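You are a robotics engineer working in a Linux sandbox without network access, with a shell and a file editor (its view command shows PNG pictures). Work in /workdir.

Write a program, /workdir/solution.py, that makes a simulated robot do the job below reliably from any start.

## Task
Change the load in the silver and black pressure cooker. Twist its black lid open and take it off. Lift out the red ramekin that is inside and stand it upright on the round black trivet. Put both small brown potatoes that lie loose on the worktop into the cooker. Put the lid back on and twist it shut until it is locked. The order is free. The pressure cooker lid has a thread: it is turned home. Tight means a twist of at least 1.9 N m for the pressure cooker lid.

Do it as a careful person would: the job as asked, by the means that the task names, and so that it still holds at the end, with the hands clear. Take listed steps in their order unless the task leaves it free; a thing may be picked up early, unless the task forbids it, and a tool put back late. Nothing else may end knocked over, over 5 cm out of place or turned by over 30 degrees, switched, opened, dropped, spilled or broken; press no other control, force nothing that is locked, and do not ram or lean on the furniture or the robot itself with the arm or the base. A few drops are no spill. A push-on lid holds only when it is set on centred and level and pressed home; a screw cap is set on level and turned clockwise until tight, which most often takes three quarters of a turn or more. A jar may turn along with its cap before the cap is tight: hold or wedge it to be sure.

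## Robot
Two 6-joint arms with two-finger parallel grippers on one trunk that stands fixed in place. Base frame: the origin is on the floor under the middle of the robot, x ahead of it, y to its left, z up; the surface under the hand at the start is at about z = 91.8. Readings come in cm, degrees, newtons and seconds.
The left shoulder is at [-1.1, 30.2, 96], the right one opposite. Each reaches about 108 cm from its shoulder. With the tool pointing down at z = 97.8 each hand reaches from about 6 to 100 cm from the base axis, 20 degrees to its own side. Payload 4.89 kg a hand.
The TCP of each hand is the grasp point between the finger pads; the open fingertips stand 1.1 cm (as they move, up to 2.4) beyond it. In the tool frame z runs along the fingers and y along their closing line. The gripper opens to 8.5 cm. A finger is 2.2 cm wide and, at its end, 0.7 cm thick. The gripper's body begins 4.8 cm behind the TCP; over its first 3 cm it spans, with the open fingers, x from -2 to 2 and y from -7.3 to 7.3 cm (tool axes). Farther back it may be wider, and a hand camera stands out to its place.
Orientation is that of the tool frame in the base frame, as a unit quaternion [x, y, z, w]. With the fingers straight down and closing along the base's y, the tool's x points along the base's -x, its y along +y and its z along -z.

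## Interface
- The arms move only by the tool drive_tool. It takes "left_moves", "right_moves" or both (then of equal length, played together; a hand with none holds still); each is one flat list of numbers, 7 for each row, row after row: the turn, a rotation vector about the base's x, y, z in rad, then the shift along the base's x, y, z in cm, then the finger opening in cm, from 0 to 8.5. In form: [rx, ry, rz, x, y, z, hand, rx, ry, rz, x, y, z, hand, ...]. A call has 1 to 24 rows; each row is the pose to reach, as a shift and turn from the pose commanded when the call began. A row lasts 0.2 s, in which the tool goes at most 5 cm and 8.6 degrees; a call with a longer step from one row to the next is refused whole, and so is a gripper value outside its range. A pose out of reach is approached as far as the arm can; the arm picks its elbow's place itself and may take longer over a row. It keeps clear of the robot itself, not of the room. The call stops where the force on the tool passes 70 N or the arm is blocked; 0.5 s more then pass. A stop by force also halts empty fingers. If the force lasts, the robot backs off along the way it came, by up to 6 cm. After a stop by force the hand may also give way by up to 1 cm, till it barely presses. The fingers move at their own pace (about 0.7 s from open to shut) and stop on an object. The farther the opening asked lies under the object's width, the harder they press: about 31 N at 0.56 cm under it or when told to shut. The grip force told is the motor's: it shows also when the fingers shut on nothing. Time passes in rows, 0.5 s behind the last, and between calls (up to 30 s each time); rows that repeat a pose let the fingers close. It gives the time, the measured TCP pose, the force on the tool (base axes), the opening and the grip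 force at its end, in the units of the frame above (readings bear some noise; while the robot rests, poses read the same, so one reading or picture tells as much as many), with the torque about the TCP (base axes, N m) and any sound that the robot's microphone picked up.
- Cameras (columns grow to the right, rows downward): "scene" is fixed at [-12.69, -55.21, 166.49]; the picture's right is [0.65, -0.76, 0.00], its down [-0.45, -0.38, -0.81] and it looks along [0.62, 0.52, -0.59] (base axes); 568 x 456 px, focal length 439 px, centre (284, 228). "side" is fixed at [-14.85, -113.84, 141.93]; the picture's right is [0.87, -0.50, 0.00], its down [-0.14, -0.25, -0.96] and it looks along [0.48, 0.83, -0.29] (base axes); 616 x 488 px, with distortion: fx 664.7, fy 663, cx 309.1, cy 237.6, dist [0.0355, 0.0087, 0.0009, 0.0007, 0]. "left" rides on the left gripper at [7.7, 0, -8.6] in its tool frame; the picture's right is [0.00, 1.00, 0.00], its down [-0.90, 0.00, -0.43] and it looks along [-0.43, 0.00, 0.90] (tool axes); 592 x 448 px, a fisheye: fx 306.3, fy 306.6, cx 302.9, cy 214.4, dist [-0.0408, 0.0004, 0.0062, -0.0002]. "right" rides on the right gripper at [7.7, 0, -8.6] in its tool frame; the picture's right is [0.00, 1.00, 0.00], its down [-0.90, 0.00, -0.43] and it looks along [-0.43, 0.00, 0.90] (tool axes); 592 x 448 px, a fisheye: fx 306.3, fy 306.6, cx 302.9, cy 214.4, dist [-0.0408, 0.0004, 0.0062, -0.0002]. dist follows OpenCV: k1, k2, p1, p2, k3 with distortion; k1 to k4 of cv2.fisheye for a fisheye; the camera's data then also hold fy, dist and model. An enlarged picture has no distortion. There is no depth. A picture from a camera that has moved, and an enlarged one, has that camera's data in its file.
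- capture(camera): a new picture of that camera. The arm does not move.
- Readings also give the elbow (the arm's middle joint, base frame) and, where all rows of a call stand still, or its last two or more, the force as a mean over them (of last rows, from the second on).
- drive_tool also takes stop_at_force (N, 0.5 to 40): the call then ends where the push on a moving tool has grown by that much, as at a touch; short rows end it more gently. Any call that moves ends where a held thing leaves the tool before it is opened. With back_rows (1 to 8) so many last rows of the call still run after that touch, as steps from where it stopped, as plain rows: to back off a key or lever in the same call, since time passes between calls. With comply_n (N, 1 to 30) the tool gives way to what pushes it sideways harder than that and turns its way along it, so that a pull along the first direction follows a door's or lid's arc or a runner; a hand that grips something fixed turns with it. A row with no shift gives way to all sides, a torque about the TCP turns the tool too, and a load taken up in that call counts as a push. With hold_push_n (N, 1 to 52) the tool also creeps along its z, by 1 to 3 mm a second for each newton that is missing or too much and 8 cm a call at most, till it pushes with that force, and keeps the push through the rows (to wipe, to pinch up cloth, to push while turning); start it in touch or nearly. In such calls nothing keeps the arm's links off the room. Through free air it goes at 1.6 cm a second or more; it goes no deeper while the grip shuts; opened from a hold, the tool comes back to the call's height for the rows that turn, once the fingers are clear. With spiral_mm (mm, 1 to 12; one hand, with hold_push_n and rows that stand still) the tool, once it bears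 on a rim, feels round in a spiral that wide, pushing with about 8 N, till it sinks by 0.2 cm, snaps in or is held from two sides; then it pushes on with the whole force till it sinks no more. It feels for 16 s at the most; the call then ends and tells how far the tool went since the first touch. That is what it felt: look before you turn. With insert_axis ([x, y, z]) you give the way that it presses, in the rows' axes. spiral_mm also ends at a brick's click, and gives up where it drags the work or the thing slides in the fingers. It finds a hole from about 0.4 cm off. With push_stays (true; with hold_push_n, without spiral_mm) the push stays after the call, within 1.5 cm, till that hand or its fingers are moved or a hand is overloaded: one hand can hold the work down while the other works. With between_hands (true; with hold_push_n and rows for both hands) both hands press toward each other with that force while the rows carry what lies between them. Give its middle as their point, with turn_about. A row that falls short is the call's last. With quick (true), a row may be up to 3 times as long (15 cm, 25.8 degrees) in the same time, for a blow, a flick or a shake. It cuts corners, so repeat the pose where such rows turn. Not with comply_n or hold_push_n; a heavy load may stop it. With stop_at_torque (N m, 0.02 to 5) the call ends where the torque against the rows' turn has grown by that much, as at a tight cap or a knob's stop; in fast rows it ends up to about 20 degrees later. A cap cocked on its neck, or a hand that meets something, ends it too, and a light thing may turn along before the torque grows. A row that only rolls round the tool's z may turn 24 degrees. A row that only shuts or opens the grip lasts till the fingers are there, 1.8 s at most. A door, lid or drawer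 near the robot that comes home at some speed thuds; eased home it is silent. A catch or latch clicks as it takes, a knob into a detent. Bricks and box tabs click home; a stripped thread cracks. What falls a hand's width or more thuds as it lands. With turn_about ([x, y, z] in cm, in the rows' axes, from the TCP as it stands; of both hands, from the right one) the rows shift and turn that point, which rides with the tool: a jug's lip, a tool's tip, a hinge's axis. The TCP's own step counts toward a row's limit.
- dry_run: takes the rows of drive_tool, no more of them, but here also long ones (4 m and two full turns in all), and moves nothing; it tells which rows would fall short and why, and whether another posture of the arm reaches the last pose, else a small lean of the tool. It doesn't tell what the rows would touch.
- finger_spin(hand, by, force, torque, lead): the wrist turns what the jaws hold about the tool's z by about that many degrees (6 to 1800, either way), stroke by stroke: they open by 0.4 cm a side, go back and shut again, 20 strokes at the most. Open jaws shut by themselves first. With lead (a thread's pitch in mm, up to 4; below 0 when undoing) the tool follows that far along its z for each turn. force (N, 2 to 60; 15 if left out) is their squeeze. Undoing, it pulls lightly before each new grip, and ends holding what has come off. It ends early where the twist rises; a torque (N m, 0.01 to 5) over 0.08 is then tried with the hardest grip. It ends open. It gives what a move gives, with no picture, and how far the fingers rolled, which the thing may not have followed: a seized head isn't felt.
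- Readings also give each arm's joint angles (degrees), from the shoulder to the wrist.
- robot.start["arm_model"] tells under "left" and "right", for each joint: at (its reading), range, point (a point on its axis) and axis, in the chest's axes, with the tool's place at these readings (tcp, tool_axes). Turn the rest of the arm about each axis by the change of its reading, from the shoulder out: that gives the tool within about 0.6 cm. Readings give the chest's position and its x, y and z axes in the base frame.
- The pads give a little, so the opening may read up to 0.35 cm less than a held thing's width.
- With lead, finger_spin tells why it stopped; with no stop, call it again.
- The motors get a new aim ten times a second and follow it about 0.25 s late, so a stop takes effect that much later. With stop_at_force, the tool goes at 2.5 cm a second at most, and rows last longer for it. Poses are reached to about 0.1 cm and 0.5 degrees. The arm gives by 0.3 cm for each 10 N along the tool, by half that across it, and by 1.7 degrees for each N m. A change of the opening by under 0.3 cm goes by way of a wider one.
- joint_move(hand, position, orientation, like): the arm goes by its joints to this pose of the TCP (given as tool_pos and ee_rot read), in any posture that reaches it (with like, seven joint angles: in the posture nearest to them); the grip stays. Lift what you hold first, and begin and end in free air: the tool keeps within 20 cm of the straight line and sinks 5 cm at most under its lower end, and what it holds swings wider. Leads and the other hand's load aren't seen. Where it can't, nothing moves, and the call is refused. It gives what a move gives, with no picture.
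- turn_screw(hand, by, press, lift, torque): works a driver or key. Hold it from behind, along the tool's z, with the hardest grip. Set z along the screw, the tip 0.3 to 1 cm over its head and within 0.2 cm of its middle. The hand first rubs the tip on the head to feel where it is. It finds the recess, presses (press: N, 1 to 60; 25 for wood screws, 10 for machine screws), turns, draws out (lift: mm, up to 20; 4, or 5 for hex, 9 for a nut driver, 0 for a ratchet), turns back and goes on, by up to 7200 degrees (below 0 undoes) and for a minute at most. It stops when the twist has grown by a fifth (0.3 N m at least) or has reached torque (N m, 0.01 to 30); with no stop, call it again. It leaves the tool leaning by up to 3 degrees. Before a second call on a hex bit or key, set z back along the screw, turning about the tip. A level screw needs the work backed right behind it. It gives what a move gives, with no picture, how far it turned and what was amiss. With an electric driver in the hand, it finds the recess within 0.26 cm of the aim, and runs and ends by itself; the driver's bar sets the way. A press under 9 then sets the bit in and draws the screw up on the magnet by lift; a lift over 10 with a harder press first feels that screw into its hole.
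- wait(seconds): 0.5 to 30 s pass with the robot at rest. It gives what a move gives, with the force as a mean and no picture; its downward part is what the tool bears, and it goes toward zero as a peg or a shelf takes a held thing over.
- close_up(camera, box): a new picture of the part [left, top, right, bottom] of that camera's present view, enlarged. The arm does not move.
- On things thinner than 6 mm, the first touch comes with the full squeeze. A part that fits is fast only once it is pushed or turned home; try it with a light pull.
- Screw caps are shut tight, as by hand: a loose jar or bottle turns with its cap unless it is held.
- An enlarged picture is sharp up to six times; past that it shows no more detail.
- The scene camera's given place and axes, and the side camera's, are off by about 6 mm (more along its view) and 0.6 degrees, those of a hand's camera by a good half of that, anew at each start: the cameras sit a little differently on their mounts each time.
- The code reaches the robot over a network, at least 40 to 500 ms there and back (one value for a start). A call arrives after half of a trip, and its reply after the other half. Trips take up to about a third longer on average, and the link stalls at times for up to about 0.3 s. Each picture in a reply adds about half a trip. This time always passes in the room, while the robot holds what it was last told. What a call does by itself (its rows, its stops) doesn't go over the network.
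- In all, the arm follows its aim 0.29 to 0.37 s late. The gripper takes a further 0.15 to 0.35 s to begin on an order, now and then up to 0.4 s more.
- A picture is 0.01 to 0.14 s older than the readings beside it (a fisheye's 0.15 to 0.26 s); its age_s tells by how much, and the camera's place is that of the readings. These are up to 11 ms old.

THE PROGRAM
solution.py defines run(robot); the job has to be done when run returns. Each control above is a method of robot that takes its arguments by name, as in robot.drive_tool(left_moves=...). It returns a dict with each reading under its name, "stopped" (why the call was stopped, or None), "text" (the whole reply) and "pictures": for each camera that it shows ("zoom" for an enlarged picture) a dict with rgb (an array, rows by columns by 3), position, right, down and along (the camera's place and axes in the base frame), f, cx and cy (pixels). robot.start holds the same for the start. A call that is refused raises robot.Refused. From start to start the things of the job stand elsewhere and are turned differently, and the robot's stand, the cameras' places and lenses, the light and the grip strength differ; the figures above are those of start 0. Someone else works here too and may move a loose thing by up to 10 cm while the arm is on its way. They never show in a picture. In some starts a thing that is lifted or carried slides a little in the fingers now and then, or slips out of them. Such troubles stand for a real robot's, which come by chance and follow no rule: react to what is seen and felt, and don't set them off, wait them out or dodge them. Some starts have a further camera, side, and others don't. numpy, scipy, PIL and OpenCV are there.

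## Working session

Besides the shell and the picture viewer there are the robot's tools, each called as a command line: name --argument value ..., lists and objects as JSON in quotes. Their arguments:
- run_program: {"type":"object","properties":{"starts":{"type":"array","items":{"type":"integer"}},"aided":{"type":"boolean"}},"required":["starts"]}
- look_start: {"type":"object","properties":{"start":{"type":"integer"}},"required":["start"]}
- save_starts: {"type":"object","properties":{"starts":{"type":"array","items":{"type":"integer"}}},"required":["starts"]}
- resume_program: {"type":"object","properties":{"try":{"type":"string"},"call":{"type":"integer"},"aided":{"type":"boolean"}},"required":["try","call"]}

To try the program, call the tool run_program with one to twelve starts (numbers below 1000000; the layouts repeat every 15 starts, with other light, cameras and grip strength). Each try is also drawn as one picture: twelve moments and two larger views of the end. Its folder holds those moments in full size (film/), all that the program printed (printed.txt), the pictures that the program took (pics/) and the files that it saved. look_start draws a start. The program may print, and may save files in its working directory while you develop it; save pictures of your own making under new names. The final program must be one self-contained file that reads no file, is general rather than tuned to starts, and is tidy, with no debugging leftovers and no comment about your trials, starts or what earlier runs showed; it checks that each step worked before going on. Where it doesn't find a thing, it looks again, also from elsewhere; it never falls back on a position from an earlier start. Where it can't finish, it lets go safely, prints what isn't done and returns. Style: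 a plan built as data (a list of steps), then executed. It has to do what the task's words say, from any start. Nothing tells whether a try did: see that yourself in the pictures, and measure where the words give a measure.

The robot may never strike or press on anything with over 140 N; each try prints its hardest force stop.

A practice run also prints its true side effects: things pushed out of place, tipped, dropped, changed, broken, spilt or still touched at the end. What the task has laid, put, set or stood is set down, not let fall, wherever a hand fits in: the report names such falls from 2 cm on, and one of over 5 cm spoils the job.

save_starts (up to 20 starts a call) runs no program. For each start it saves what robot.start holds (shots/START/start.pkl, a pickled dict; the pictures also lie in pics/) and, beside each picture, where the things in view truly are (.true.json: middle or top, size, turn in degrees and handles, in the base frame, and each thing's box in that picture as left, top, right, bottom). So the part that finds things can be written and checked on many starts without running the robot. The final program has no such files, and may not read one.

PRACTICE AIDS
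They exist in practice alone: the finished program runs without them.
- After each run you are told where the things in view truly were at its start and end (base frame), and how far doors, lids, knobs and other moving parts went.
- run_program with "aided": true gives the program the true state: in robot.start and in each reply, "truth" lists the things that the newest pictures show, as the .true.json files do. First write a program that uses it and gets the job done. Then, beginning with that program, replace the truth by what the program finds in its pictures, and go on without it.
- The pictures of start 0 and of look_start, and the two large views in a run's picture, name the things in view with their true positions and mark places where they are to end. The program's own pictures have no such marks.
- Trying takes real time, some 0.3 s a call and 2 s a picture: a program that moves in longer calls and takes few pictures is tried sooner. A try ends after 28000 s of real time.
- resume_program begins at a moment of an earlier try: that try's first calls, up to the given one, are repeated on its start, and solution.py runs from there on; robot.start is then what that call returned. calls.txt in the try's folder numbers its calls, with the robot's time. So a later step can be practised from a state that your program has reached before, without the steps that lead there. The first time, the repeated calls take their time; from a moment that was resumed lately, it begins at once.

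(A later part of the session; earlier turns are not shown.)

run_program --starts '[1,4,6]' --aided true

```text
start 1: the program ran to its end; ended at 50 s after 34 calls; force stops 0; side effects: none; picture: runs/005_start1/film.png
truly, at the start (base frame, cm): pressure cooker middle [65.0, 5.0, 100.0], turned -90.0 degrees; trivet top [53.9, 35.9, 93.6], turned 77.0 degrees; potato middle [63.1, -18.3, 93.5], turned -14.0 degrees; potato middle [52.2, -18.8, 93.9], turned -5.0 degrees; pressure cooker lid middle [65.0, 5.0, 111.9], turned -90.0 degrees; cooker cook key middle [54.0, 7.3, 96.2], slid to -0.0 (shut 0.0, open 0.2); trivet middle [53.9, 35.9, 92.7], turned 77.0 degrees; cooker off key middle [54.0, 2.7, 96.2], slid to -0.0 (shut 0.0, open 0.2)
truly, at the end (base frame, cm): pressure cooker middle [64.9, 5.6, 100.0], turned -106.0 degrees; trivet top [53.9, 35.9, 93.6], turned 77.0 degrees; potato middle [63.1, -18.3, 93.5], turned -14.0 degrees; potato middle [52.2, -18.8, 93.9], turned -5.0 degrees; pressure cooker lid middle [64.9, 5.6, 111.9], turned -87.0 degrees; cooker off key middle [53.7, 6.4, 96.2], slid to -0.0 (shut 0.0, open 0.2); cooker cook key middle [55.0, 10.8, 96.2], slid to -0.0 (shut 0.0, open 0.2); pressure cooker cord middle [67.1, -18.3, 94.3]; pressure cooker plug middle [71.8, -22.0, 93.1], turned -89.0 degrees; linen drawer middle [62.5, 8.6, 77.0], slid to 0.0 (shut 0.0, open 40.0); pastry brush middle [70.0, 38.0, 92.4], turned -86.0 degrees; trivet middle [53.9, 35.9, 92.7], turned 77.0 degrees; whisk middle [79.0, 33.0, 94.5], turned -88.0 degrees; cheese bowl middle [101.0, 13.0, 95.2], turned -90.0 degrees
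truly, parts that move: cooker cook key slides from 0 (shut) to 2 (open) mm: -0 at the start, -0 to -0 on the way, -0 at the end; cooker off key slides from 0 (shut) to 2 (open) mm: -0 at the start, -0 to -0 on the way, -0 at the end; linen drawer slides from 0 (shut) to 400 (open) mm: 0 at the start, 0 to 0 on the way, 0 at the end
11.9], -90.0, 0)]
tw 17.3 l [65.02, 4.91, 115.06] [-60.7, -0.6, 0.3] F [2.1, 2.4, 27.8] T [-0.13, 0.09, -1.54] w 2.46 30.9
 [([65.0, 5.0, 100.0], -90.0, 0), ([65.0, 5.0, 112.0], -81.0, 0)]
tw 19.9 l [65.05, 4.91, 115.07] [-42.3, -0.7, 0.1] F [3.9, 0.7, 27.2] T [-0.1, 0.09, -0.31] w 2.43 30.5
 [([65.0, 5.0, 100.0], -90.0, 0), ([65.0, 5.0, 112.0], -62.0, 0)]
tw 22.3 l [65.03, 4.92, 115.08] [-27.5, -0.6, 0.0] F [1.4, 0.8, 27.4] T [-0.06, 0.12, -0.81] w 2.43 31.0
 [([65.0, 5.0, 100.0], -90.0, 0), ([65.0, 5.0, 112.0], -47.0, 0)]
lift 25.1 l [65.03, 4.82, 116.53] [-25.9, -0.4, -0.1] F [0.4, -0.3, -6.1] T [0.0, 0.02, 0.01] w 1.54 30.9
down 27.5 l [64.99, 4.97, 115.11] [-37.3, -0.2, 0.1] F [-1.2, 0.1, -3.9] T [0.16, 0.38, -0.14] w 1.54 30.4 stopped in row 7 (left hand): the force on the tool changed by as much as was asked; the commanded pose now li
set [([65.0, 5.0, 100.0], -90.0, 0), ([65.0, 5.0, 112.0], -37.0, 0)]
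tw 29.9 l [64.99, 4.98, 115.09] [-47.8, -0.4, 0.3] F [0.8, -0.1, 20.1] T [0.16, 0.25, 0.5] w 1.54 31.0
 [([65.0, 5.0, 100.0], -90.0, 0), ([65.0, 5.0, 112.0], -48.0, 0)]
tw 32.3 l [64.98, 4.98, 115.08] [-58.6, -0.5, 0.3] F [2.0, -1.2, 20.3] T [-0.06, 0.28, 1.09] w 1.61 30.9
 [([65.0, 5.0, 100.0], -90.0, 0), ([65.0, 5.0, 112.0], -57.0, 0)]
tw 35.0 l [65.03, 4.89, 115.1] [-70.4, -0.7, 0.4] F [2.6, -4.4, 22.5] T [-0.03, 0.33, 1.31] w 1.91 30.7
 [([65.0, 5.0, 100.0], -90.0, 0), ([65.0, 5.0, 112.0], -61.0, 0)]
tw 37.5 l [65.09, 4.78, 115.06] [-81.7, -0.5, 0.5] F [3.4, -8.1, 22.5] T [-0.03, 0.29, 1.63] w 2.26 30.7
 [([65.0, 5.0, 100.0], -90.0, 0), ([65.0, 5.0, 112.0], -65.0, 0)]
tw 39.9 l [65.05, 4.66, 115.04] [-93.3, -0.5, 0.5] F [4.2, -11.1, 22.5] T [-0.08, 0.29, 1.96] w 2.51 31.1
 [([64.9, 5.0, 100.0], -90.0, 0), ([64.9, 5.0, 111.9], -72.0, 0)]
tw 42.4 l [64.84, 4.76, 115.02] [-104.8, -0.4, 0.1] F [-4.6, -8.5, 21.1] T [0.34, 0.49, 2.32] w 3.03 30.9
 [([64.7, 5.2, 100.0], -94.0, 0), ([64.7, 5.2, 111.9], -75.0, 0)]
tw 44.8 l [64.96, 5.04, 114.98] [-118.7, -0.1, 0.4] F [-0.9, 1.0, 22.4] T [0.19, 0.33, 1.19] w 3.11 30.9
 [([64.9, 5.6, 100.0], -106.0, 0), ([64.9, 5.6, 111.9], -87.0, 0)]
open 47.7 l [64.99, 5.0, 114.43] [-120.8, -0.1, 0.4] F [-1.1, 0.4, 13.1] T [0.11, -0.05, 0.23] w 5.68 4.2
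 [([64.9, 5.6, 100.0], -106.0, 0), ([64.9, 5.6, 111.9], -87.0, 0)]
 49.7 l [65.08, 5.02, 114.65] [-115.9, -0.4, 0.0] F [0.6, -0.6, -1.7] T [-0.03, 0.07, -0.01] w 6.93 0.0 stopped in row 3 (left hand): the held thing left the tool; the commanded pose is now the measured one

start 4: the program ran to its end; ended at 51 s after 34 calls; force stops 0; side effects: none; picture: runs/005_start4/film.png
truly, at the start (base frame, cm): pressure cooker middle [60.0, 0.0, 100.0], turned -90.0 degrees; trivet top [49.8, 36.4, 93.6], turned 97.0 degrees; potato middle [41.5, -21.5, 93.5], turned -88.0 degrees; potato middle [43.8, -36.6, 93.9], turned 38.0 degrees; pressure cooker lid middle [60.0, 0.0, 111.9], turned -90.0 degrees; cooker cook key middle [49.0, 2.3, 96.2], slid to -0.0 (shut 0.0, open 0.2); cooker off key middle [49.0, -2.3, 96.2], slid to -0.0 (shut 0.0, open 0.2); trivet middle [49.8, 36.4, 92.7], turned 97.0 degrees
truly, at the end (base frame, cm): pressure cooker middle [60.0, 0.5, 100.0], turned -103.0 degrees; trivet top [49.8, 36.4, 93.6], turned 97.0 degrees; potato middle [41.5, -21.5, 93.5], turned -88.0 degrees; potato middle [43.8, -36.6, 93.9], turned 38.0 degrees; pressure cooker lid middle [60.0, 0.5, 111.9], turned -84.0 degrees; cooker off key middle [48.8, 0.8, 96.2], slid to -0.0 (shut 0.0, open 0.2); cooker cook key middle [49.8, 5.2, 96.2], slid to -0.0 (shut 0.0, open 0.2); pressure cooker cord middle [62.5, -23.4, 94.5]; pressure cooker plug middle [66.9, -27.0, 93.0], turned -89.0 degrees; linen drawer middle [57.5, 3.6, 77.0], slid to 0.0 (shut 0.0, open 40.0); pastry brush middle [65.0, 33.0, 92.4], turned -86.0 degrees; whisk middle [74.0, 28.0, 94.5], turned -88.0 degrees; cheese bowl middle [96.0, 8.0, 95.2], turned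 -90.0 degrees; trivet middle [49.8, 36.4, 92.7], turned 97.0 degrees
truly, parts that move: cooker cook key slides from 0 (shut) to 2 (open) mm: -0 at the start, -0 to -0 on the way, -0 at the end; cooker off key slides from 0 (shut) to 2 (open) mm: -0 at the start, -0 to -0 on the way, -0 at the end; linen drawer slides from 0 (shut) to 400 (open) mm: 0 at the start, 0 to 0 on the way, 0 at the end
9], -90.0, 0)]
tw 16.9 l [59.98, -0.05, 115.06] [-61.4, -0.6, 0.2] F [0.0, 1.5, 26.9] T [-0.07, 0.15, -1.71] w 2.62 30.4
 [([60.0, 0.0, 100.0], -90.0, 0), ([60.0, 0.0, 112.0], -84.0, 0)]
tw 19.3 l [59.99, -0.05, 115.07] [-43.3, -0.6, -0.0] F [-0.9, -0.2, 27.1] T [0.2, 0.06, -0.52] w 2.55 30.2
 [([60.0, 0.0, 100.0], -90.0, 0), ([60.0, 0.0, 112.0], -65.0, 0)]
tw 21.5 l [59.99, -0.02, 115.08] [-27.5, -0.5, -0.0] F [0.3, 0.6, 26.5] T [0.2, 0.3, -0.75] w 2.52 30.0
 [([60.0, 0.0, 100.0], -90.0, 0), ([60.0, 0.0, 112.0], -49.0, 0)]
lift 24.1 l [60.21, 0.13, 116.66] [-26.1, -0.2, -0.1] F [0.7, 0.6, -6.3] T [0.01, -0.01, -0.02] w 1.54 30.6
down 26.4 l [60.01, -0.06, 115.13] [-37.6, -0.1, 0.0] F [-0.7, 1.2, -4.0] T [0.0, -0.07, -0.18] w 1.54 30.5 stopped in row 7 (left hand): the force on the tool changed by as much as was asked; the commanded pose now li
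set [([60.0, 0.0, 100.0], -90.0, 0), ([60.0, 0.0, 112.0], -37.0, 0)]
tw 28.5 l [59.99, -0.05, 115.11] [-48.2, -0.5, 0.2] F [-0.6, 0.4, 21.0] T [0.15, 0.23, 0.54] w 1.59 30.8
 [([60.0, 0.0, 100.0], -90.0, 0), ([60.0, 0.0, 112.0], -48.0, 0)]
tw 30.8 l [60.0, -0.07, 115.09] [-59.0, -0.6, 0.2] F [-0.7, -0.6, 21.6] T [0.0, 0.25, 1.11] w 1.71 30.5
 [([60.0, 0.0, 100.0], -90.0, 0), ([60.0, 0.0, 112.0], -56.0, 0)]
tw 33.0 l [60.06, -0.1, 115.07] [-70.3, -0.5, 0.2] F [1.5, -3.0, 21.1] T [-0.05, 0.18, 1.38] w 1.9 31.1
 [([60.0, 0.0, 100.0], -90.0, 0), ([60.0, 0.0, 112.0], -61.0, 0)]
tw 35.2 l [60.07, -0.2, 115.07] [-82.1, -0.4, 0.2] F [0.8, -5.9, 20.9] T [0.05, 0.16, 1.57] w 2.22 30.9
 [([60.0, 0.0, 100.0], -90.0, 0), ([60.0, 0.0, 112.0], -67.0, 0)]
tw 37.5 l [60.05, -0.27, 115.03] [-93.4, -0.6, 0.1] F [3.0, -8.6, 21.6] T [0.03, 0.18, 1.93] w 2.56 31.2
 [([60.0, 0.0, 100.0], -90.0, 0), ([60.0, 0.0, 111.9], -71.0, 0)]
tw 39.7 l [59.96, -0.22, 114.99] [-104.4, -0.5, 0.1] F [-2.2, -6.8, 19.4] T [-0.12, 0.0, 2.39] w 3.08 30.7
 [([59.8, 0.2, 100.0], -93.0, 0), ([59.8, 0.2, 111.9], -74.0, 0)]
tw 41.9 l [60.02, -0.0, 114.98] [-119.1, -0.1, 0.4] F [-1.7, 0.0, 19.6] T [0.02, 0.1, 1.16] w 3.41 31.2
 [([60.0, 0.5, 100.0], -103.0, 0), ([60.0, 0.5, 111.9], -84.0, 0)]
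open 48.6 l [60.06, -0.04, 114.45] [-120.9, -0.0, 0.3] F [-1.1, 0.1, 13.3] T [0.05, 0.03, 0.24] w 5.73 4.3
 [([60.0, 0.5, 100.0], -103.0, 0), ([60.0, 0.5, 111.9], -84.0, 0)]
 50.4 l [60.15, -0.04, 115.0] [-115.2, 0.1, -0.1] F [-1.2, 0.1, -1.2] T [0.0, 0.0, -0.03] w 6.94 0.1 stopped in row 3 (left hand): the held thing left the tool; the commanded pose is now the measured one

start 6: the program ran to its end; ended at 38 s after 34 calls; force stops 0; side effects: none; picture: runs/005_start6/film.png
truly, at the start (base frame, cm): pressure cooker middle [65.0, 0.0, 100.0], turned -90.0 degrees; trivet top [50.8, 24.7, 93.6], turned 116.0 degrees; potato middle [57.6, -39.7, 93.5], turned 163.0 degrees; potato middle [69.8, -20.0, 93.9], turned -107.0 degrees; pressure cooker lid middle [65.0, 0.0, 111.9], turned -90.0 degrees; cooker off key middle [54.0, -2.3, 96.2], slid to -0.0 (shut 0.0, open 0.2); cooker cook key middle [54.0, 2.3, 96.2], slid to -0.0 (shut 0.0, open 0.2); pressure cooker cord middle [70.1, -22.8, 95.1]; trivet middle [50.8, 24.7, 92.7], turned 116.0 degrees
truly, at the end (base frame, cm): pressure cooker middle [65.0, 0.6, 100.0], turned -106.0 degrees; trivet top [50.8, 24.7, 93.6], turned 116.0 degrees; potato middle [57.6, -39.7, 93.5], turned 163.0 degrees; potato middle [68.8, -20.3, 93.9], turned -88.0 degrees; pressure cooker lid middle [65.0, 0.6, 111.9], turned -86.0 degrees; cooker off key middle [53.8, 1.4, 96.2], slid to -0.0 (shut 0.0, open 0.2); cooker cook key middle [55.0, 5.7, 96.2], slid to -0.0 (shut 0.0, open 0.2); pressure cooker cord middle [68.7, -22.0, 95.1]; pressure cooker plug middle [72.0, -27.0, 92.9], turned -90.0 degrees; trivet middle [50.8, 24.7, 92.7], turned 116.0 degrees; linen drawer middle [62.5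, 3.6, 77.0], slid to 0.0 (shut 0.0, open 40.0); pastry brush middle [70.0, 33.0, 92.4], turned -86.0 degrees; whisk middle [79.0, 28.0, 94.5], turned -88.0 degrees; cheese bowl middle [101.0, 8.0, 95.2], turned -90.0 degrees
truly, parts that move: cooker off key slides from 0 (shut) to 2 (open) mm: -0 at the start, -0 to -0 on the way, -0 at the end; cooker cook key slides from 0 (shut) to 2 (open) mm: -0 at the start, -0 to -0 on the way, -0 at the end; linen drawer slides from 0 (shut) to 400 (open) mm: 0 at the start, 0 to 0 on the way, 0 at the end
90.0, 0)]
tw 14.1 l [64.99, -0.0, 115.06] [-61.1, -0.6, 0.6] F [1.3, 1.2, 27.9] T [-0.01, 0.06, -1.55] w 2.43 30.8
 [([65.0, 0.0, 100.0], -90.0, 0), ([65.0, 0.0, 112.0], -81.0, 0)]
tw 15.8 l [64.99, -0.02, 115.07] [-42.9, -0.5, 0.2] F [1.9, 0.6, 28.7] T [-0.19, 0.27, -0.3] w 2.43 31.0
 [([65.0, 0.0, 100.0], -90.0, 0), ([65.0, 0.0, 112.0], -62.0, 0)]
tw 17.4 l [64.96, -0.02, 115.08] [-27.8, -0.4, 0.1] F [1.5, 0.4, 28.2] T [-0.02, 0.15, -0.78] w 2.43 30.6
 [([65.0, 0.0, 100.0], -90.0, 0), ([65.0, 0.0, 112.0], -46.0, 0)]
lift 19.6 l [64.93, -0.12, 116.65] [-26.2, 0.1, 0.3] F [0.3, -0.7, -7.0] T [0.01, 0.01, -0.02] w 1.59 30.8
down 21.5 l [65.04, -0.04, 115.13] [-37.2, 0.0, 0.0] F [-0.4, 0.1, -6.3] T [-0.19, -0.31, -0.15] w 1.59 31.1 stopped in row 7 (left hand): the force on the tool changed by as much as was asked; the commanded pose now li
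set [([65.0, 0.0, 100.0], -90.0, 0), ([65.0, 0.0, 112.0], -37.0, 0)]
tw 23.2 l [65.02, -0.04, 115.1] [-47.3, -0.4, 0.2] F [1.5, -0.7, 20.5] T [0.05, 0.29, 0.54] w 1.61 31.4
 [([65.0, 0.0, 100.0], -90.0, 0), ([65.0, 0.0, 112.0], -47.0, 0)]
tw 24.9 l [65.03, -0.05, 115.08] [-58.6, -0.2, 0.1] F [1.1, -1.1, 21.2] T [0.03, 0.07, 1.13] w 1.63 30.4
 [([65.0, 0.0, 100.0], -90.0, 0), ([65.0, 0.0, 112.0], -56.0, 0)]
tw 26.6 l [65.07, -0.16, 115.07] [-70.2, -0.3, 0.4] F [2.2, -4.5, 23.5] T [-0.07, 0.29, 1.28] w 1.92 30.9
 [([65.0, 0.0, 100.0], -90.0, 0), ([65.0, 0.0, 112.0], -61.0, 0)]
tw 28.3 l [65.11, -0.29, 115.05] [-81.6, -0.3, 0.3] F [3.1, -7.7, 21.5] T [-0.04, 0.33, 1.66] w 2.32 30.6
 [([65.0, 0.0, 100.0], -90.0, 0), ([65.0, 0.0, 112.0], -64.0, 0)]
tw 30.0 l [65.08, -0.34, 115.06] [-93.1, -0.5, 0.5] F [4.5, -11.9, 21.9] T [0.04, 0.33, 1.89] w 2.62 30.7
 [([64.9, 0.0, 100.0], -90.0, 0), ([64.9, 0.0, 111.9], -71.0, 0)]
tw 31.7 l [64.89, -0.29, 115.01] [-104.7, -0.3, 0.2] F [-2.7, -8.0, 21.5] T [0.18, 0.4, 2.21] w 3.07 31.0
 [([64.7, 0.2, 100.0], -94.0, 0), ([64.7, 0.2, 111.9], -74.0, 0)]
tw 33.4 l [65.0, -0.03, 114.98] [-118.2, -0.0, 0.3] F [-1.2, -0.6, 21.8] T [0.21, 0.4, 1.31] w 3.18 31.0
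 [([65.0, 0.6, 100.0], -106.0, 0), ([65.0, 0.6, 111.9], -86.0, 0)]
open 36.7 l [64.96, -0.01, 114.38] [-120.5, 0.1, 0.5] F [-1.3, -0.4, 12.5] T [-0.01, 0.04, 0.04] w 5.8 4.2
 [([65.0, 0.6, 100.0], -106.0, 0), ([65.0, 0.6, 111.9], -86.0, 0)]
 38.0 l [65.2, -0.09, 115.37] [-112.7, -0.2, 0.0] F [1.4, -0.3, 0.4] T [0.02, 0.02, -0.02] w 5.52 0.0 stopped in row 3 (left hand): the held thing left the tool; the commanded pose is now the measured one
```

```bash
cd /workdir; for r in runs/00[567]*; do echo $r; cut -c1-170 $r/printed.txt; done
```

```text
runs/005_start1
 9.3 l [65.02, 4.87, 115.35] [-90.1, -0.2, 0.1] F [-0.7, 0.0, 0.5] T [-0.01, 0.01, 0.01] w 4.53 0.1
grip 11.4 l [65.02, 4.88, 115.34] [-90.1, -0.2, 0.1] F [-0.9, -0.4, 0.0] T [0.18, -0.07, 0.16] w 1.53 30.6
push 13.0 l [65.01, 4.88, 115.32] [-90.2, -0.3, 0.6] F [1.7, -1.3, 25.5] T [0.15, 0.09, -0.03] w 1.53 31.0
tw 14.9 l [64.99, 4.83, 115.13] [-76.0, -0.5, 0.8] F [0.2, 0.7, 26.0] T [-0.04, -0.02, -1.17] w 2.16 30.7
 [([65.0, 5.0, 100.0], -90.0, 0), ([65.0, 5.0, 111.9], -90.0, 0)]
tw 17.3 l [65.02, 4.91, 115.06] [-60.7, -0.6, 0.3] F [2.1, 2.4, 27.8] T [-0.13, 0.09, -1.54] w 2.46 30.9
 [([65.0, 5.0, 100.0], -90.0, 0), ([65.0, 5.0, 112.0], -81.0, 0)]
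tw 19.9 l [65.05, 4.91, 115.07] [-42.3, -0.7, 0.1] F [3.9, 0.7, 27.2] T [-0.1, 0.09, -0.31] w 2.43 30.5
 [([65.0, 5.0, 100.0], -90.0, 0), ([65.0, 5.0, 112.0], -62.0, 0)]
tw 22.3 l [65.03, 4.92, 115.08] [-27.5, -0.6, 0.0] F [1.4, 0.8, 27.4] T [-0.06, 0.12, -0.81] w 2.43 31.0
 [([65.0, 5.0, 100.0], -90.0, 0), ([65.0, 5.0, 112.0], -47.0, 0)]
lift 25.1 l [65.03, 4.82, 116.53] [-25.9, -0.4, -0.1] F [0.4, -0.3, -6.1] T [0.0, 0.02, 0.01] w 1.54 30.9
down 27.5 l [64.99, 4.97, 115.11] [-37.3, -0.2, 0.1] F [-1.2, 0.1, -3.9] T [0.16, 0.38, -0.14] w 1.54 30.4 stopped in row 7 (left hand): the force on the tool changed by 
set [([65.0, 5.0, 100.0], -90.0, 0), ([65.0, 5.0, 112.0], -37.0, 0)]
tw 29.9 l [64.99, 4.98, 115.09] [-47.8, -0.4, 0.3] F [0.8, -0.1, 20.1] T [0.16, 0.25, 0.5] w 1.54 31.0
 [([65.0, 5.0, 100.0], -90.0, 0), ([65.0, 5.0, 112.0], -48.0, 0)]
tw 32.3 l [64.98, 4.98, 115.08] [-58.6, -0.5, 0.3] F [2.0, -1.2, 20.3] T [-0.06, 0.28, 1.09] w 1.61 30.9
 [([65.0, 5.0, 100.0], -90.0, 0), ([65.0, 5.0, 112.0], -57.0, 0)]
tw 35.0 l [65.03, 4.89, 115.1] [-70.4, -0.7, 0.4] F [2.6, -4.4, 22.5] T [-0.03, 0.33, 1.31] w 1.91 30.7
 [([65.0, 5.0, 100.0], -90.0, 0), ([65.0, 5.0, 112.0], -61.0, 0)]
tw 37.5 l [65.09, 4.78, 115.06] [-81.7, -0.5, 0.5] F [3.4, -8.1, 22.5] T [-0.03, 0.29, 1.63] w 2.26 30.7
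 [([65.0, 5.0, 100.0], -90.0, 0), ([65.0, 5.0, 112.0], -65.0, 0)]
tw 39.9 l [65.05, 4.66, 115.04] [-93.3, -0.5, 0.5] F [4.2, -11.1, 22.5] T [-0.08, 0.29, 1.96] w 2.51 31.1
 [([64.9, 5.0, 100.0], -90.0, 0), ([64.9, 5.0, 111.9], -72.0, 0)]
tw 42.4 l [64.84, 4.76, 115.02] [-104.8, -0.4, 0.1] F [-4.6, -8.5, 21.1] T [0.34, 0.49, 2.32] w 3.03 30.9
 [([64.7, 5.2, 100.0], -94.0, 0), ([64.7, 5.2, 111.9], -75.0, 0)]
tw 44.8 l [64.96, 5.04, 114.98] [-118.7, -0.1, 0.4] F [-0.9, 1.0, 22.4] T [0.19, 0.33, 1.19] w 3.11 30.9
 [([64.9, 5.6, 100.0], -106.0, 0), ([64.9, 5.6, 111.9], -87.0, 0)]
open 47.7 l [64.99, 5.0, 114.43] [-120.8, -0.1, 0.4] F [-1.1, 0.4, 13.1] T [0.11, -0.05, 0.23] w 5.68 4.2
 [([64.9, 5.6, 100.0], -106.0, 0), ([64.9, 5.6, 111.9], -87.0, 0)]
 49.7 l [65.08, 5.02, 114.65] [-115.9, -0.4, 0.0] F [0.6, -0.6, -1.7] T [-0.03, 0.07, -0.01] w 6.93 0.0 stopped in row 3 (left hand): the held thing left the tool; the co
runs/005_start4
 9.2 l [60.06, -0.06, 115.34] [-89.8, -0.0, 0.2] F [0.8, -0.7, 0.1] T [-0.01, 0.01, -0.01] w 4.52 0.1
grip 11.4 l [60.01, -0.07, 115.35] [-90.0, -0.1, -0.1] F [-2.2, -0.2, 0.5] T [0.12, -0.21, 0.08] w 1.57 30.6
push 12.9 l [59.98, -0.05, 115.35] [-90.0, -0.1, 0.2] F [0.0, -0.2, 26.2] T [0.21, 0.11, 0.0] w 1.57 30.8
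tw 14.7 l [60.0, -0.04, 115.17] [-76.2, -0.3, 0.1] F [-2.5, -1.7, 25.6] T [-0.1, 0.03, -1.2] w 2.16 30.6
 [([60.0, 0.0, 100.0], -90.0, 0), ([60.0, 0.0, 111.9], -90.0, 0)]
tw 16.9 l [59.98, -0.05, 115.06] [-61.4, -0.6, 0.2] F [0.0, 1.5, 26.9] T [-0.07, 0.15, -1.71] w 2.62 30.4
 [([60.0, 0.0, 100.0], -90.0, 0), ([60.0, 0.0, 112.0], -84.0, 0)]
tw 19.3 l [59.99, -0.05, 115.07] [-43.3, -0.6, -0.0] F [-0.9, -0.2, 27.1] T [0.2, 0.06, -0.52] w 2.55 30.2
 [([60.0, 0.0, 100.0], -90.0, 0), ([60.0, 0.0, 112.0], -65.0, 0)]
tw 21.5 l [59.99, -0.02, 115.08] [-27.5, -0.5, -0.0] F [0.3, 0.6, 26.5] T [0.2, 0.3, -0.75] w 2.52 30.0
 [([60.0, 0.0, 100.0], -90.0, 0), ([60.0, 0.0, 112.0], -49.0, 0)]
lift 24.1 l [60.21, 0.13, 116.66] [-26.1, -0.2, -0.1] F [0.7, 0.6, -6.3] T [0.01, -0.01, -0.02] w 1.54 30.6
down 26.4 l [60.01, -0.06, 115.13] [-37.6, -0.1, 0.0] F [-0.7, 1.2, -4.0] T [0.0, -0.07, -0.18] w 1.54 30.5 stopped in row 7 (left hand): the force on the tool changed by
set [([60.0, 0.0, 100.0], -90.0, 0), ([60.0, 0.0, 112.0], -37.0, 0)]
tw 28.5 l [59.99, -0.05, 115.11] [-48.2, -0.5, 0.2] F [-0.6, 0.4, 21.0] T [0.15, 0.23, 0.54] w 1.59 30.8
 [([60.0, 0.0, 100.0], -90.0, 0), ([60.0, 0.0, 112.0], -48.0, 0)]
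tw 30.8 l [60.0, -0.07, 115.09] [-59.0, -0.6, 0.2] F [-0.7, -0.6, 21.6] T [0.0, 0.25, 1.11] w 1.71 30.5
 [([60.0, 0.0, 100.0], -90.0, 0), ([60.0, 0.0, 112.0], -56.0, 0)]
tw 33.0 l [60.06, -0.1, 115.07] [-70.3, -0.5, 0.2] F [1.5, -3.0, 21.1] T [-0.05, 0.18, 1.38] w 1.9 31.1
 [([60.0, 0.0, 100.0], -90.0, 0), ([60.0, 0.0, 112.0], -61.0, 0)]
tw 35.2 l [60.07, -0.2, 115.07] [-82.1, -0.4, 0.2] F [0.8, -5.9, 20.9] T [0.05, 0.16, 1.57] w 2.22 30.9
 [([60.0, 0.0, 100.0], -90.0, 0), ([60.0, 0.0, 112.0], -67.0, 0)]
tw 37.5 l [60.05, -0.27, 115.03] [-93.4, -0.6, 0.1] F [3.0, -8.6, 21.6] T [0.03, 0.18, 1.93] w 2.56 31.2
 [([60.0, 0.0, 100.0], -90.0, 0), ([60.0, 0.0, 111.9], -71.0, 0)]
tw 39.7 l [59.96, -0.22, 114.99] [-104.4, -0.5, 0.1] F [-2.2, -6.8, 19.4] T [-0.12, 0.0, 2.39] w 3.08 30.7
 [([59.8, 0.2, 100.0], -93.0, 0), ([59.8, 0.2, 111.9], -74.0, 0)]
tw 41.9 l [60.02, -0.0, 114.98] [-119.1, -0.1, 0.4] F [-1.7, 0.0, 19.6] T [0.02, 0.1, 1.16] w 3.41 31.2
 [([60.0, 0.5, 100.0], -103.0, 0), ([60.0, 0.5, 111.9], -84.0, 0)]
open 48.6 l [60.06, -0.04, 114.45] [-120.9, -0.0, 0.3] F [-1.1, 0.1, 13.3] T [0.05, 0.03, 0.24] w 5.73 4.3
 [([60.0, 0.5, 100.0], -103.0, 0), ([60.0, 0.5, 111.9], -84.0, 0)]
 50.4 l [60.15, -0.04, 115.0] [-115.2, 0.1, -0.1] F [-1.2, 0.1, -1.2] T [0.0, 0.0, -0.03] w 6.94 0.1 stopped in row 3 (left hand): the held thing left the tool; the comma
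runs/005_start6
 7.5 l [64.99, -0.03, 115.33] [-90.3, 0.2, 0.3] F [0.3, -0.5, -0.4] T [-0.01, 0.01, 0.0] w 4.56 0.1
grip 9.3 l [64.98, -0.03, 115.33] [-90.3, 0.2, 0.3] F [-1.4, 0.1, 0.3] T [-0.15, 0.08, 0.07] w 1.58 30.6
push 10.6 l [64.97, -0.03, 115.32] [-90.2, 0.1, 1.1] F [1.2, -0.5, 26.9] T [0.18, 0.12, 0.06] w 1.58 31.2
tw 12.4 l [64.99, -0.06, 115.09] [-76.4, -0.4, 0.8] F [2.4, 0.6, 26.6] T [-0.02, -0.02, -1.08] w 2.12 30.5
 [([65.0, 0.0, 100.0], -90.0, 0), ([65.0, 0.0, 111.9], -90.0, 0)]
tw 14.1 l [64.99, -0.0, 115.06] [-61.1, -0.6, 0.6] F [1.3, 1.2, 27.9] T [-0.01, 0.06, -1.55] w 2.43 30.8
 [([65.0, 0.0, 100.0], -90.0, 0), ([65.0, 0.0, 112.0], -81.0, 0)]
tw 15.8 l [64.99, -0.02, 115.07] [-42.9, -0.5, 0.2] F [1.9, 0.6, 28.7] T [-0.19, 0.27, -0.3] w 2.43 31.0
 [([65.0, 0.0, 100.0], -90.0, 0), ([65.0, 0.0, 112.0], -62.0, 0)]
tw 17.4 l [64.96, -0.02, 115.08] [-27.8, -0.4, 0.1] F [1.5, 0.4, 28.2] T [-0.02, 0.15, -0.78] w 2.43 30.6
 [([65.0, 0.0, 100.0], -90.0, 0), ([65.0, 0.0, 112.0], -46.0, 0)]
lift 19.6 l [64.93, -0.12, 116.65] [-26.2, 0.1, 0.3] F [0.3, -0.7, -7.0] T [0.01, 0.01, -0.02] w 1.59 30.8
down 21.5 l [65.04, -0.04, 115.13] [-37.2, 0.0, 0.0] F [-0.4, 0.1, -6.3] T [-0.19, -0.31, -0.15] w 1.59 31.1 stopped in row 7 (left hand): the force on the tool changed b
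set [([65.0, 0.0, 100.0], -90.0, 0), ([65.0, 0.0, 112.0], -37.0, 0)]
tw 23.2 l [65.02, -0.04, 115.1] [-47.3, -0.4, 0.2] F [1.5, -0.7, 20.5] T [0.05, 0.29, 0.54] w 1.61 31.4
 [([65.0, 0.0, 100.0], -90.0, 0), ([65.0, 0.0, 112.0], -47.0, 0)]
tw 24.9 l [65.03, -0.05, 115.08] [-58.6, -0.2, 0.1] F [1.1, -1.1, 21.2] T [0.03, 0.07, 1.13] w 1.63 30.4
 [([65.0, 0.0, 100.0], -90.0, 0), ([65.0, 0.0, 112.0], -56.0, 0)]
tw 26.6 l [65.07, -0.16, 115.07] [-70.2, -0.3, 0.4] F [2.2, -4.5, 23.5] T [-0.07, 0.29, 1.28] w 1.92 30.9
 [([65.0, 0.0, 100.0], -90.0, 0), ([65.0, 0.0, 112.0], -61.0, 0)]
tw 28.3 l [65.11, -0.29, 115.05] [-81.6, -0.3, 0.3] F [3.1, -7.7, 21.5] T [-0.04, 0.33, 1.66] w 2.32 30.6
 [([65.0, 0.0, 100.0], -90.0, 0), ([65.0, 0.0, 112.0], -64.0, 0)]
tw 30.0 l [65.08, -0.34, 115.06] [-93.1, -0.5, 0.5] F [4.5, -11.9, 21.9] T [0.04, 0.33, 1.89] w 2.62 30.7
 [([64.9, 0.0, 100.0], -90.0, 0), ([64.9, 0.0, 111.9], -71.0, 0)]
tw 31.7 l [64.89, -0.29, 115.01] [-104.7, -0.3, 0.2] F [-2.7, -8.0, 21.5] T [0.18, 0.4, 2.21] w 3.07 31.0
 [([64.7, 0.2, 100.0], -94.0, 0), ([64.7, 0.2, 111.9], -74.0, 0)]
tw 33.4 l [65.0, -0.03, 114.98] [-118.2, -0.0, 0.3] F [-1.2, -0.6, 21.8] T [0.21, 0.4, 1.31] w 3.18 31.0
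 [([65.0, 0.6, 100.0], -106.0, 0), ([65.0, 0.6, 111.9], -86.0, 0)]
open 36.7 l [64.96, -0.01, 114.38] [-120.5, 0.1, 0.5] F [-1.3, -0.4, 12.5] T [-0.01, 0.04, 0.04] w 5.8 4.2
 [([65.0, 0.6, 100.0], -106.0, 0), ([65.0, 0.6, 111.9], -86.0, 0)]
 38.0 l [65.2, -0.09, 115.37] [-112.7, -0.2, 0.0] F [1.4, -0.3, 0.4] T [0.02, 0.02, -0.02] w 5.52 0.0 stopped in row 3 (left hand): the held thing left the tool; the comm
```

```bash
cd /workdir
cat > dev/a1.py <<'E'
import numpy as np, cv2, pickle, json
from scipy.spatial.transform import Rotation as Rot
DOWN=Rot.from_quat([0,1,0,0])
Z=np.array([0,0,1.])
LOG=None
def log(*a): print(*a,file=LOG,flush=True)
def turn(axis,deg): return Rot.from_rotvec(np.asarray(axis,float)*np.radians(deg))
def pose(yaw,pitch=0,roll=0):
    return turn(Z,yaw)*DOWN*turn([0,1,0],pitch)*turn([1,0,0],roll)
def at(xy,z): return np.array([xy[0],xy[1],z],float)
def heading(d): return np.array([np.cos(np.radians(d)),np.sin(np.radians(d))])
class Rig:
    def __init__(s,robot): s.robot=robot; s.state=robot.start; s.n=0; s.truth=robot.start.get('truth')
    def call(s,name,hand=None,**k):
        r=getattr(s.robot,name)(**k); s.n+=1
        if 'left_tool_pos' in r: s.state=r
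        if r.get('pictures'):
            s.truth=r.get('truth'); pickle.dump(dict(r),open(f'c{s.n:03d}.pkl','wb'))
        if hand:
            l=r;h=hand
            x=[v for v in l['text'].split('\n') if not any(w in v[:32] for w in('truth','joint','clock','tool_pos','ee_rot','wrist_f','ft_t','grip_w','finger_f','elbow','chest','mean force','still pressing'))]
            log(s.n,l['clock'],h[0],l[h+'_tool_pos'],(Rot.from_quat(l[h+'_ee_rot'])*DOWN.inv()).as_euler('ZYX',degrees=True).round(1).tolist(),'F',l[h+'_wrist_force'],'T',l[h+'_ft_torque'],'w',l[h+'_grip_width'],l[h+'_finger_force'],*[v[:90] for v in x])
        return r
    def th(s,name): return [t for t in s.truth if t['name']==name and 'centre' in t]
class Arm:
    def __init__(s,rig,name):
        s.rig=rig; s.name=name; s.side=1 if name=='left' else -1; s.opening=8.5
        s.base=np.array([6,42*s.side,96.])
    def read(s,k): return np.array(s.rig.state[f'{s.name}_{k}'],float)
    pos=property(lambda s:s.read('tool_pos')); rot=property(lambda s:Rot.from_quat(s.read('ee_rot')))
    force=property(lambda s:s.read('wrist_force')); torque=property(lambda s:s.read('ft_torque')); width=property(lambda s:float(s.read('grip_width')))
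    @property
    def yaw(s):
        q=s.read('joint angles'); near=s.side*(q[6]-q[0]); y=(s.rot*DOWN.inv()).as_quat(); y=np.degrees(2*np.arctan2(y[2],y[3]))
        return near+(y-near+180)%360-180
    def stretch(s,p,R):
        z=R.apply(Z); w=p-24.2*z-s.base; d=np.hypot(*w[:2])
        a=np.arctan2(w[1],w[0])+s.side*np.arcsin(13.4/d); out=np.array([np.cos(a),np.sin(a),0]); n=np.cross(Z,out)
        e=np.cross(z,n); e/=np.linalg.norm(e); w=w-10*e
        return np.hypot(w@out,w[2])
    def lean(s,p,R,about=None):
        about=p if about is None else about
        out=at(p-s.base,0); ax=np.cross(out/np.linalg.norm(out),Z)
        for a in range(0,46,2):
            T=turn(ax,a); q=about+T.apply(p-about)
            if s.stretch(q,T*R)<80.8: break
        return q,T*R
    def drive(s,rows,**k): return s.rig.call('drive_tool',s.name,**{s.name+'_moves':[float(x) for r in rows for x in r]},**k)['stopped']
    def move(s,p,R=None,opening=None,speed=4.5,**k):
        if opening is not None: s.opening=opening
        R=s.rot if R is None else R
        p0,R0,y0=s.pos,s.rot,s.yaw
        q=(R*DOWN.inv()).as_quat(); y1=np.degrees(2*np.arctan2(q[2],q[3])); mid=-20*s.side; y1=mid+(y1-mid+180)%360-180
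        t0=(R0*pose(y0).inv()).as_rotvec(); t1=(R*pose(y1).inv()).as_rotvec()
        ang=np.hypot(y1-y0,np.degrees(np.linalg.norm(t1-t0)))
        n=int(np.ceil(1.5*max(np.linalg.norm(p-p0)/speed,ang/7.8)))+1
        u=np.arange(1,n+1)/n; u=u*u*(3-2*u)
        P=[(p0+(p-p0)*x,Rot.from_rotvec(t0+(t1-t0)*x)*pose(y0+(y1-y0)*x)) for x in u]
        for i in range(0,n,24):
            st=s.drive([[*(B*R0.inv()).as_rotvec(),*(a-p0),s.opening] for a,B in P[i:i+24]],**k)
            if st: return st
            p0,R0=P[i:i+24][-1]
    def jaws(s,w):
        s.opening=w; return s.drive([[0]*6+[w]]*2)
    def look(s,tag=''):
        s.rig.call('capture',camera=s.name)
        log(' ',s.rig.n,'look',tag,[(t['name'][-7:],t['centre'],t['yaw'],t['tilt']) for t in s.rig.truth if 'centre' in t and t['name'] in('pressure cooker','pressure cooker lid','ramekin','potato','trivet')])
    def view(s,target,height,yaw,tag=''):
        R=pose(yaw); p=target+R.apply([0.15*(height+8.6)-7.7,0,-height])
        st=s.move(*s.lean(p,R,target)); s.look(tag); return st
    def relax(s,weight=0):
        for i in range(3):
            f=s.force+weight*Z; t=s.torque
            if np.linalg.norm(f)<4 and abs(t[2])<.3: return
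            s.drive([[0,0,np.radians(1.7*t[2]*k),*(f*[.015,.015,.03]*k),s.opening] for k in(.5,1,1)])
    def home(s): s.move(np.array([38,s.side*30,128.]),pose(0,-22),8.5)
class Lost(Exception): pass
def run(robot):
    global LOG
    LOG=open('log.txt','w')
    g=Rig(robot); L,Rr=Arm(g,'left'),Arm(g,'right')
    def chk(a,st,minw=.2):
        if (st and 'left the tool' in st) or a.width<minw:
            a.look('LOST'); g.call('wait',a.name,seconds=1); a.look('LOST2'); g.call('capture',camera='scene'); raise Lost
    def cook(): return np.array(g.th('pressure cooker')[0]['centre'][:2])
    seat={}
    def take_lid(a,deg):
        log('== take lid')
        c=cook(); yaw=g.th('pressure cooker lid')[0]['yaw']
        a.view(at(c,109.3),18,yaw,'lid'); c=cook()
        a.move(*a.lean(at(c,119),pose(yaw)),4.5); a.look('lidnear')
        a.move(at(c,115.3),pose(yaw),speed=1.5); a.jaws(0); a.look('gripped')
        n=int(deg/4)
        if deg>20:
            a.drive([[0]*7]*2,hold_push_n=35,push_stays=True)
            a.drive([[0,0,np.radians(4*k),0,0,0,0] for k in range(1,n+1)],stop_at_torque=3.5,hold_push_n=35,push_stays=True)
            a.relax()
        else: a.move(a.pos,pose(yaw+deg))
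        chk(a,a.move(at(c,116.7),pose(a.yaw),stop_at_force=20))
        a.look('lifted')
        chk(a,a.move(at(c+[-8,a.side*32],120),pose(-54))); a.look('aside')
    def put_lid(a,lock):
        log('== put lid')
        c=cook(); a.look('aside2')
        chk(a,a.move(at(c,116.6),pose(-54))); a.look('over')
        l=np.array(g.th('pressure cooker lid')[0]['centre'][:2])
        a.move(at(a.pos[:2]+c-l,116.3),pose(-54))
        a.move(at(a.pos,114),pose(-54),speed=.4,stop_at_force=8); a.look('set')
        if lock:
            a.drive([[0]*7]*2,hold_push_n=50,push_stays=True)
            a.drive([[0,0,-np.radians(3*k),0,0,0,0] for k in range(1,15)],hold_push_n=50,push_stays=True); a.look()
            for i in range(8):
                f=a.force*[.015,.015,0]
                a.drive([[0,0,-np.radians(2*k),*(f*k/3),0] for k in range(1,4)],hold_push_n=50,push_stays=True); a.look()
                if a.torque[2]>2.7: break
        a.relax(); a.jaws(4.5)
        a.move(*a.lean(at(c,120),pose(a.yaw))); a.view(at(c,109.3),18,-60,'liddone'); a.home()
    def ramekin(a):
        log('== ramekin')
        c=cook(); yaw=-120
        a.view(at(c,108.3),14,yaw,'pot'); r=np.array(g.th('ramekin')[0]['centre'][:2])
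        u=pose(yaw).apply([0,1,0])*-1
        R1=pose(yaw,15,-6); R2=pose(yaw,15)
        tip=at(r,97.4)+1.35*u
        a.move(*a.lean(at(c,112),pose(yaw)),7.5); a.look('potnear')
        a.move(tip+5*Z-R1.apply(Z)*1.5,R1,speed=2,stop_at_force=8)
        a.move(tip+.6*Z-R1.apply(Z)*1.5,R1,speed=1,stop_at_force=5); a.look('straddle')
        a.jaws(5)
        a.move(tip-R2.apply(Z)*2.4,R2,3,speed=1); a.jaws(0); a.look('pinched')
        chk(a,a.move(a.pos+5*Z,speed=2))
        chk(a,a.move(*a.lean(at(a.pos,115.5),R2),speed=3)); a.look('up')
        t=np.array(g.th('trivet')[0]['centre'][:2]) if g.th('trivet') else T0
        chk(a,a.move(at(t,115)+4.25*u,R2)); a.look('overtrivet')
        t=np.array(g.th('trivet')[0]['centre'][:2])
        chk(a,a.move(at(t,101.5)+4.25*u,R2)); a.look('neartrivet')
        t=np.array(g.th('trivet')[0]['centre'][:2])
        chk(a,a.move(at(t,100)+4.25*u,R2))
        a.move(at(t,97)+4.25*u,R2,speed=.4,stop_at_force=3); a.look('setdown')
        a.jaws(2.5); a.move(a.pos+8*Z); a.opening=8.5; a.view(at(t,96),20,yaw,'ramdone'); a.move(at(t,124),pose(yaw)); a.home()
    def potato(a,k):
        log('== potato')
        c=cook(); a.home(); a.look('survey')
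        def find(near): return min([t for t in g.th('potato') if np.hypot(*(t['centre'][:2]-c))>11],key=lambda t:np.hypot(*(t['centre'][:2]-near)))
        p=np.array(find(c)['centre'][:2]); d=c-p; yaw=np.degrees(np.arctan2(d[1],d[0]))
        a.view(at(p,94),22,yaw,'potato'); p=np.array(find(p)['centre'][:2])
        a.move(at(p,113),pose(yaw)); a.move(at(p,101),pose(yaw)); a.look('potnear'); p=np.array(find(p)['centre'][:2])
        a.move(at(p,99.5),pose(yaw)); a.move(at(p,94.2),pose(yaw),stop_at_force=6); a.jaws(0); a.look('grip')
        chk(a,a.move(at(p,115),speed=3)); a.look('up')
        yaw=(120,-60)[k]; q=c+3.2*heading(yaw)
        chk(a,a.move(*a.lean(at(q,114),pose(yaw)))); a.look('overpot')
        chk(a,a.move(at(q,104),pose(yaw),speed=3))
        chk(a,a.move(at(q,96),pose(yaw),speed=.6,stop_at_force=3)); a.look('in')
        a.jaws(min(a.width+1.5,8)); a.move(*a.lean(at(q,114),pose(yaw)),speed=3); a.opening=8.5; a.view(at(c,108.3),14,yaw,'potdone')
    try:
        L.home(); L.look('survey'); T0=np.array(g.th('trivet')[0]['centre'][:2]) if g.th('trivet') else np.array([50,33.]); Rr.home(); Rr.look('survey')
        take_lid(Rr,64); ramekin(L); put_lid(Rr,False); take_lid(L,10); potato(Rr,0); potato(Rr,1); Rr.home(); put_lid(L,True)
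    except Lost: print('lost')
E
cp dev/a1.py solution.py; python - <<'E'
import sys; sys.path.insert(0,'/workdir/dev')
from a1 import *
print(pose(0,-22).apply(Z), pose(0,15).apply([7.7,0,-8.6]), pose(0,0,-6).apply(Z), pose(0).apply([0,1,0]))
class G: pass
a=Arm(G(),'right'); print(a.stretch(np.array([47.5,-1.98,131.42]),pose(0,22.5)),a.stretch(np.array([70,5,116.7]),pose(0)))
E
```

```text
[ 0.37460659  0.         -0.92718385] [-5.21178507  0.         10.29986875] [ 0.          0.10452846 -0.9945219 ] [0. 1. 0.]
81.57025793362 81.70768749403007
```

```bash
cd /workdir; sed -i 's/R1=pose(yaw,15,-6)/R1=pose(yaw,15,6)/' dev/a1.py; cp dev/a1.py solution.py
```

```text
(no output)
```

run_program --starts '[0,12]' --aided true

```text
start 0: the program ran to its end; ended at 261 s after 153 calls; force stops 0; side effects: pressure cooker was pushed out of place; picture: runs/006_start0/film.png
truly, at the start (base frame, cm): pressure cooker middle [60.0, 0.0, 100.0], turned -90.0 degrees; trivet top [44.7, 35.5, 93.6], turned -172.0 degrees; potato middle [56.1, -44.2, 93.5], turned -10.0 degrees; potato middle [49.9, -34.3, 93.9], turned 61.0 degrees; pressure cooker lid middle [60.0, 0.0, 111.9], turned -90.0 degrees; cooker cook key middle [49.0, 2.3, 96.2], slid to -0.0 (shut 0.0, open 0.2); cooker off key middle [49.0, -2.3, 96.2], slid to -0.0 (shut 0.0, open 0.2); pressure cooker cord middle [64.0, -23.9, 94.7]; pressure cooker plug middle [67.0, -27.0, 92.9], turned -90.0 degrees; trivet middle [44.7, 35.5, 92.7], turned -172.0 degrees
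truly, at the end (base frame, cm): pressure cooker middle [57.7, 9.1, 100.0], turned -110.0 degrees; ramekin middle [44.6, 36.0, 95.9], turned -94.0 degrees; trivet top [44.7, 35.5, 93.6], turned -172.0 degrees; potato middle [58.3, 6.0, 96.5], turned -177.0 degrees; potato middle [57.3, 12.4, 96.9], turned 83.0 degrees; pressure cooker lid middle [57.7, 9.1, 111.9], turned -111.0 degrees; trivet middle [44.7, 35.5, 92.7], turned -172.0 degrees; cooker cook key middle [48.2, 15.0, 96.2], slid to -0.0 (shut 0.0, open 0.2); cooker off key middle [46.6, 10.7, 96.2], slid to -0.0 (shut 0.0, open 0.2); pressure cooker cord middle [58.9, -14.8, 94.6]; pressure cooker plug middle [62.8, -17.8, 92.9], turned -79.0 degrees; pastry brush middle [65.0, 33.0, 92.4], turned -86.0 degrees
truly, parts that move: cooker cook key slides from 0 (shut) to 2 (open) mm: -0 at the start, -0 to -0 on the way, -0 at the end; cooker off key slides from 0 (shut) to 2 (open) mm: -0 at the start, -0 to -0 on the way, -0 at the end; linen drawer slides from 0 (shut) to 400 (open) mm: 0 at the start, 0 to 0 on the way, 0 at the end; end drawer slides from 0 (shut) to 400 (open) mm: 0 at the start, 0 to 0 on the way, 0 at the end; cutlery drawer slides from 0 (shut) to 400 (open) mm: 0 at the start, 0 to 0 on the way, 0 at the end

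start 12: the program ran to its end; ended at 249 s after 153 calls; force stops 0; side effects: pressure cooker was pushed out of place; picture: runs/006_start12/film.png
truly, at the start (base frame, cm): pressure cooker middle [70.0, -5.0, 100.0], turned -90.0 degrees; trivet top [57.3, 37.6, 93.6], turned 104.0 degrees; potato middle [54.1, -14.1, 93.5], turned 84.0 degrees; potato middle [60.6, -58.5, 93.9], turned -76.0 degrees; pressure cooker lid middle [70.0, -5.0, 111.9], turned -90.0 degrees; cooker off key middle [59.0, -7.3, 96.2], slid to -0.0 (shut 0.0, open 0.2); cooker cook key middle [59.0, -2.7, 96.2], slid to -0.0 (shut 0.0, open 0.2)
truly, at the end (base frame, cm): pressure cooker middle [67.2, 5.3, 100.0], turned -105.0 degrees; ramekin middle [57.3, 38.0, 95.9], turned -94.0 degrees; trivet top [57.3, 37.6, 93.6], turned 104.0 degrees; potato middle [66.4, 8.6, 96.5], turned 129.0 degrees; potato middle [67.6, 2.2, 96.9], turned 118.0 degrees; trivet middle [57.3, 37.6, 92.7], turned 104.0 degrees; cooker cook key middle [57.1, 10.3, 96.2], slid to -0.0 (shut 0.0, open 0.2); pressure cooker lid middle [67.2, 5.3, 111.9], turned -111.0 degrees; cooker off key middle [56.0, 5.9, 96.2], slid to -0.0 (shut 0.0, open 0.2)
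truly, parts that move: cooker off key slides from 0 (shut) to 2 (open) mm: -0 at the start, -0 to -0 on the way, -0 at the end; cooker cook key slides from 0 (shut) to 2 (open) mm: -0 at the start, -0 to -0 on the way, -0 at the end; linen drawer slides from 0 (shut) to 400 (open) mm: 0 at the start, 0 to 0 on the way, 0 at the end; end drawer slides from 0 (shut) to 400 (open) mm: 0 at the start, 0 to 0 on the way, 0 at the end; cutlery drawer slides from 0 (shut) to 400 (open) mm: 0 at the start, 0 to 0 on the way, 0 at the end
```

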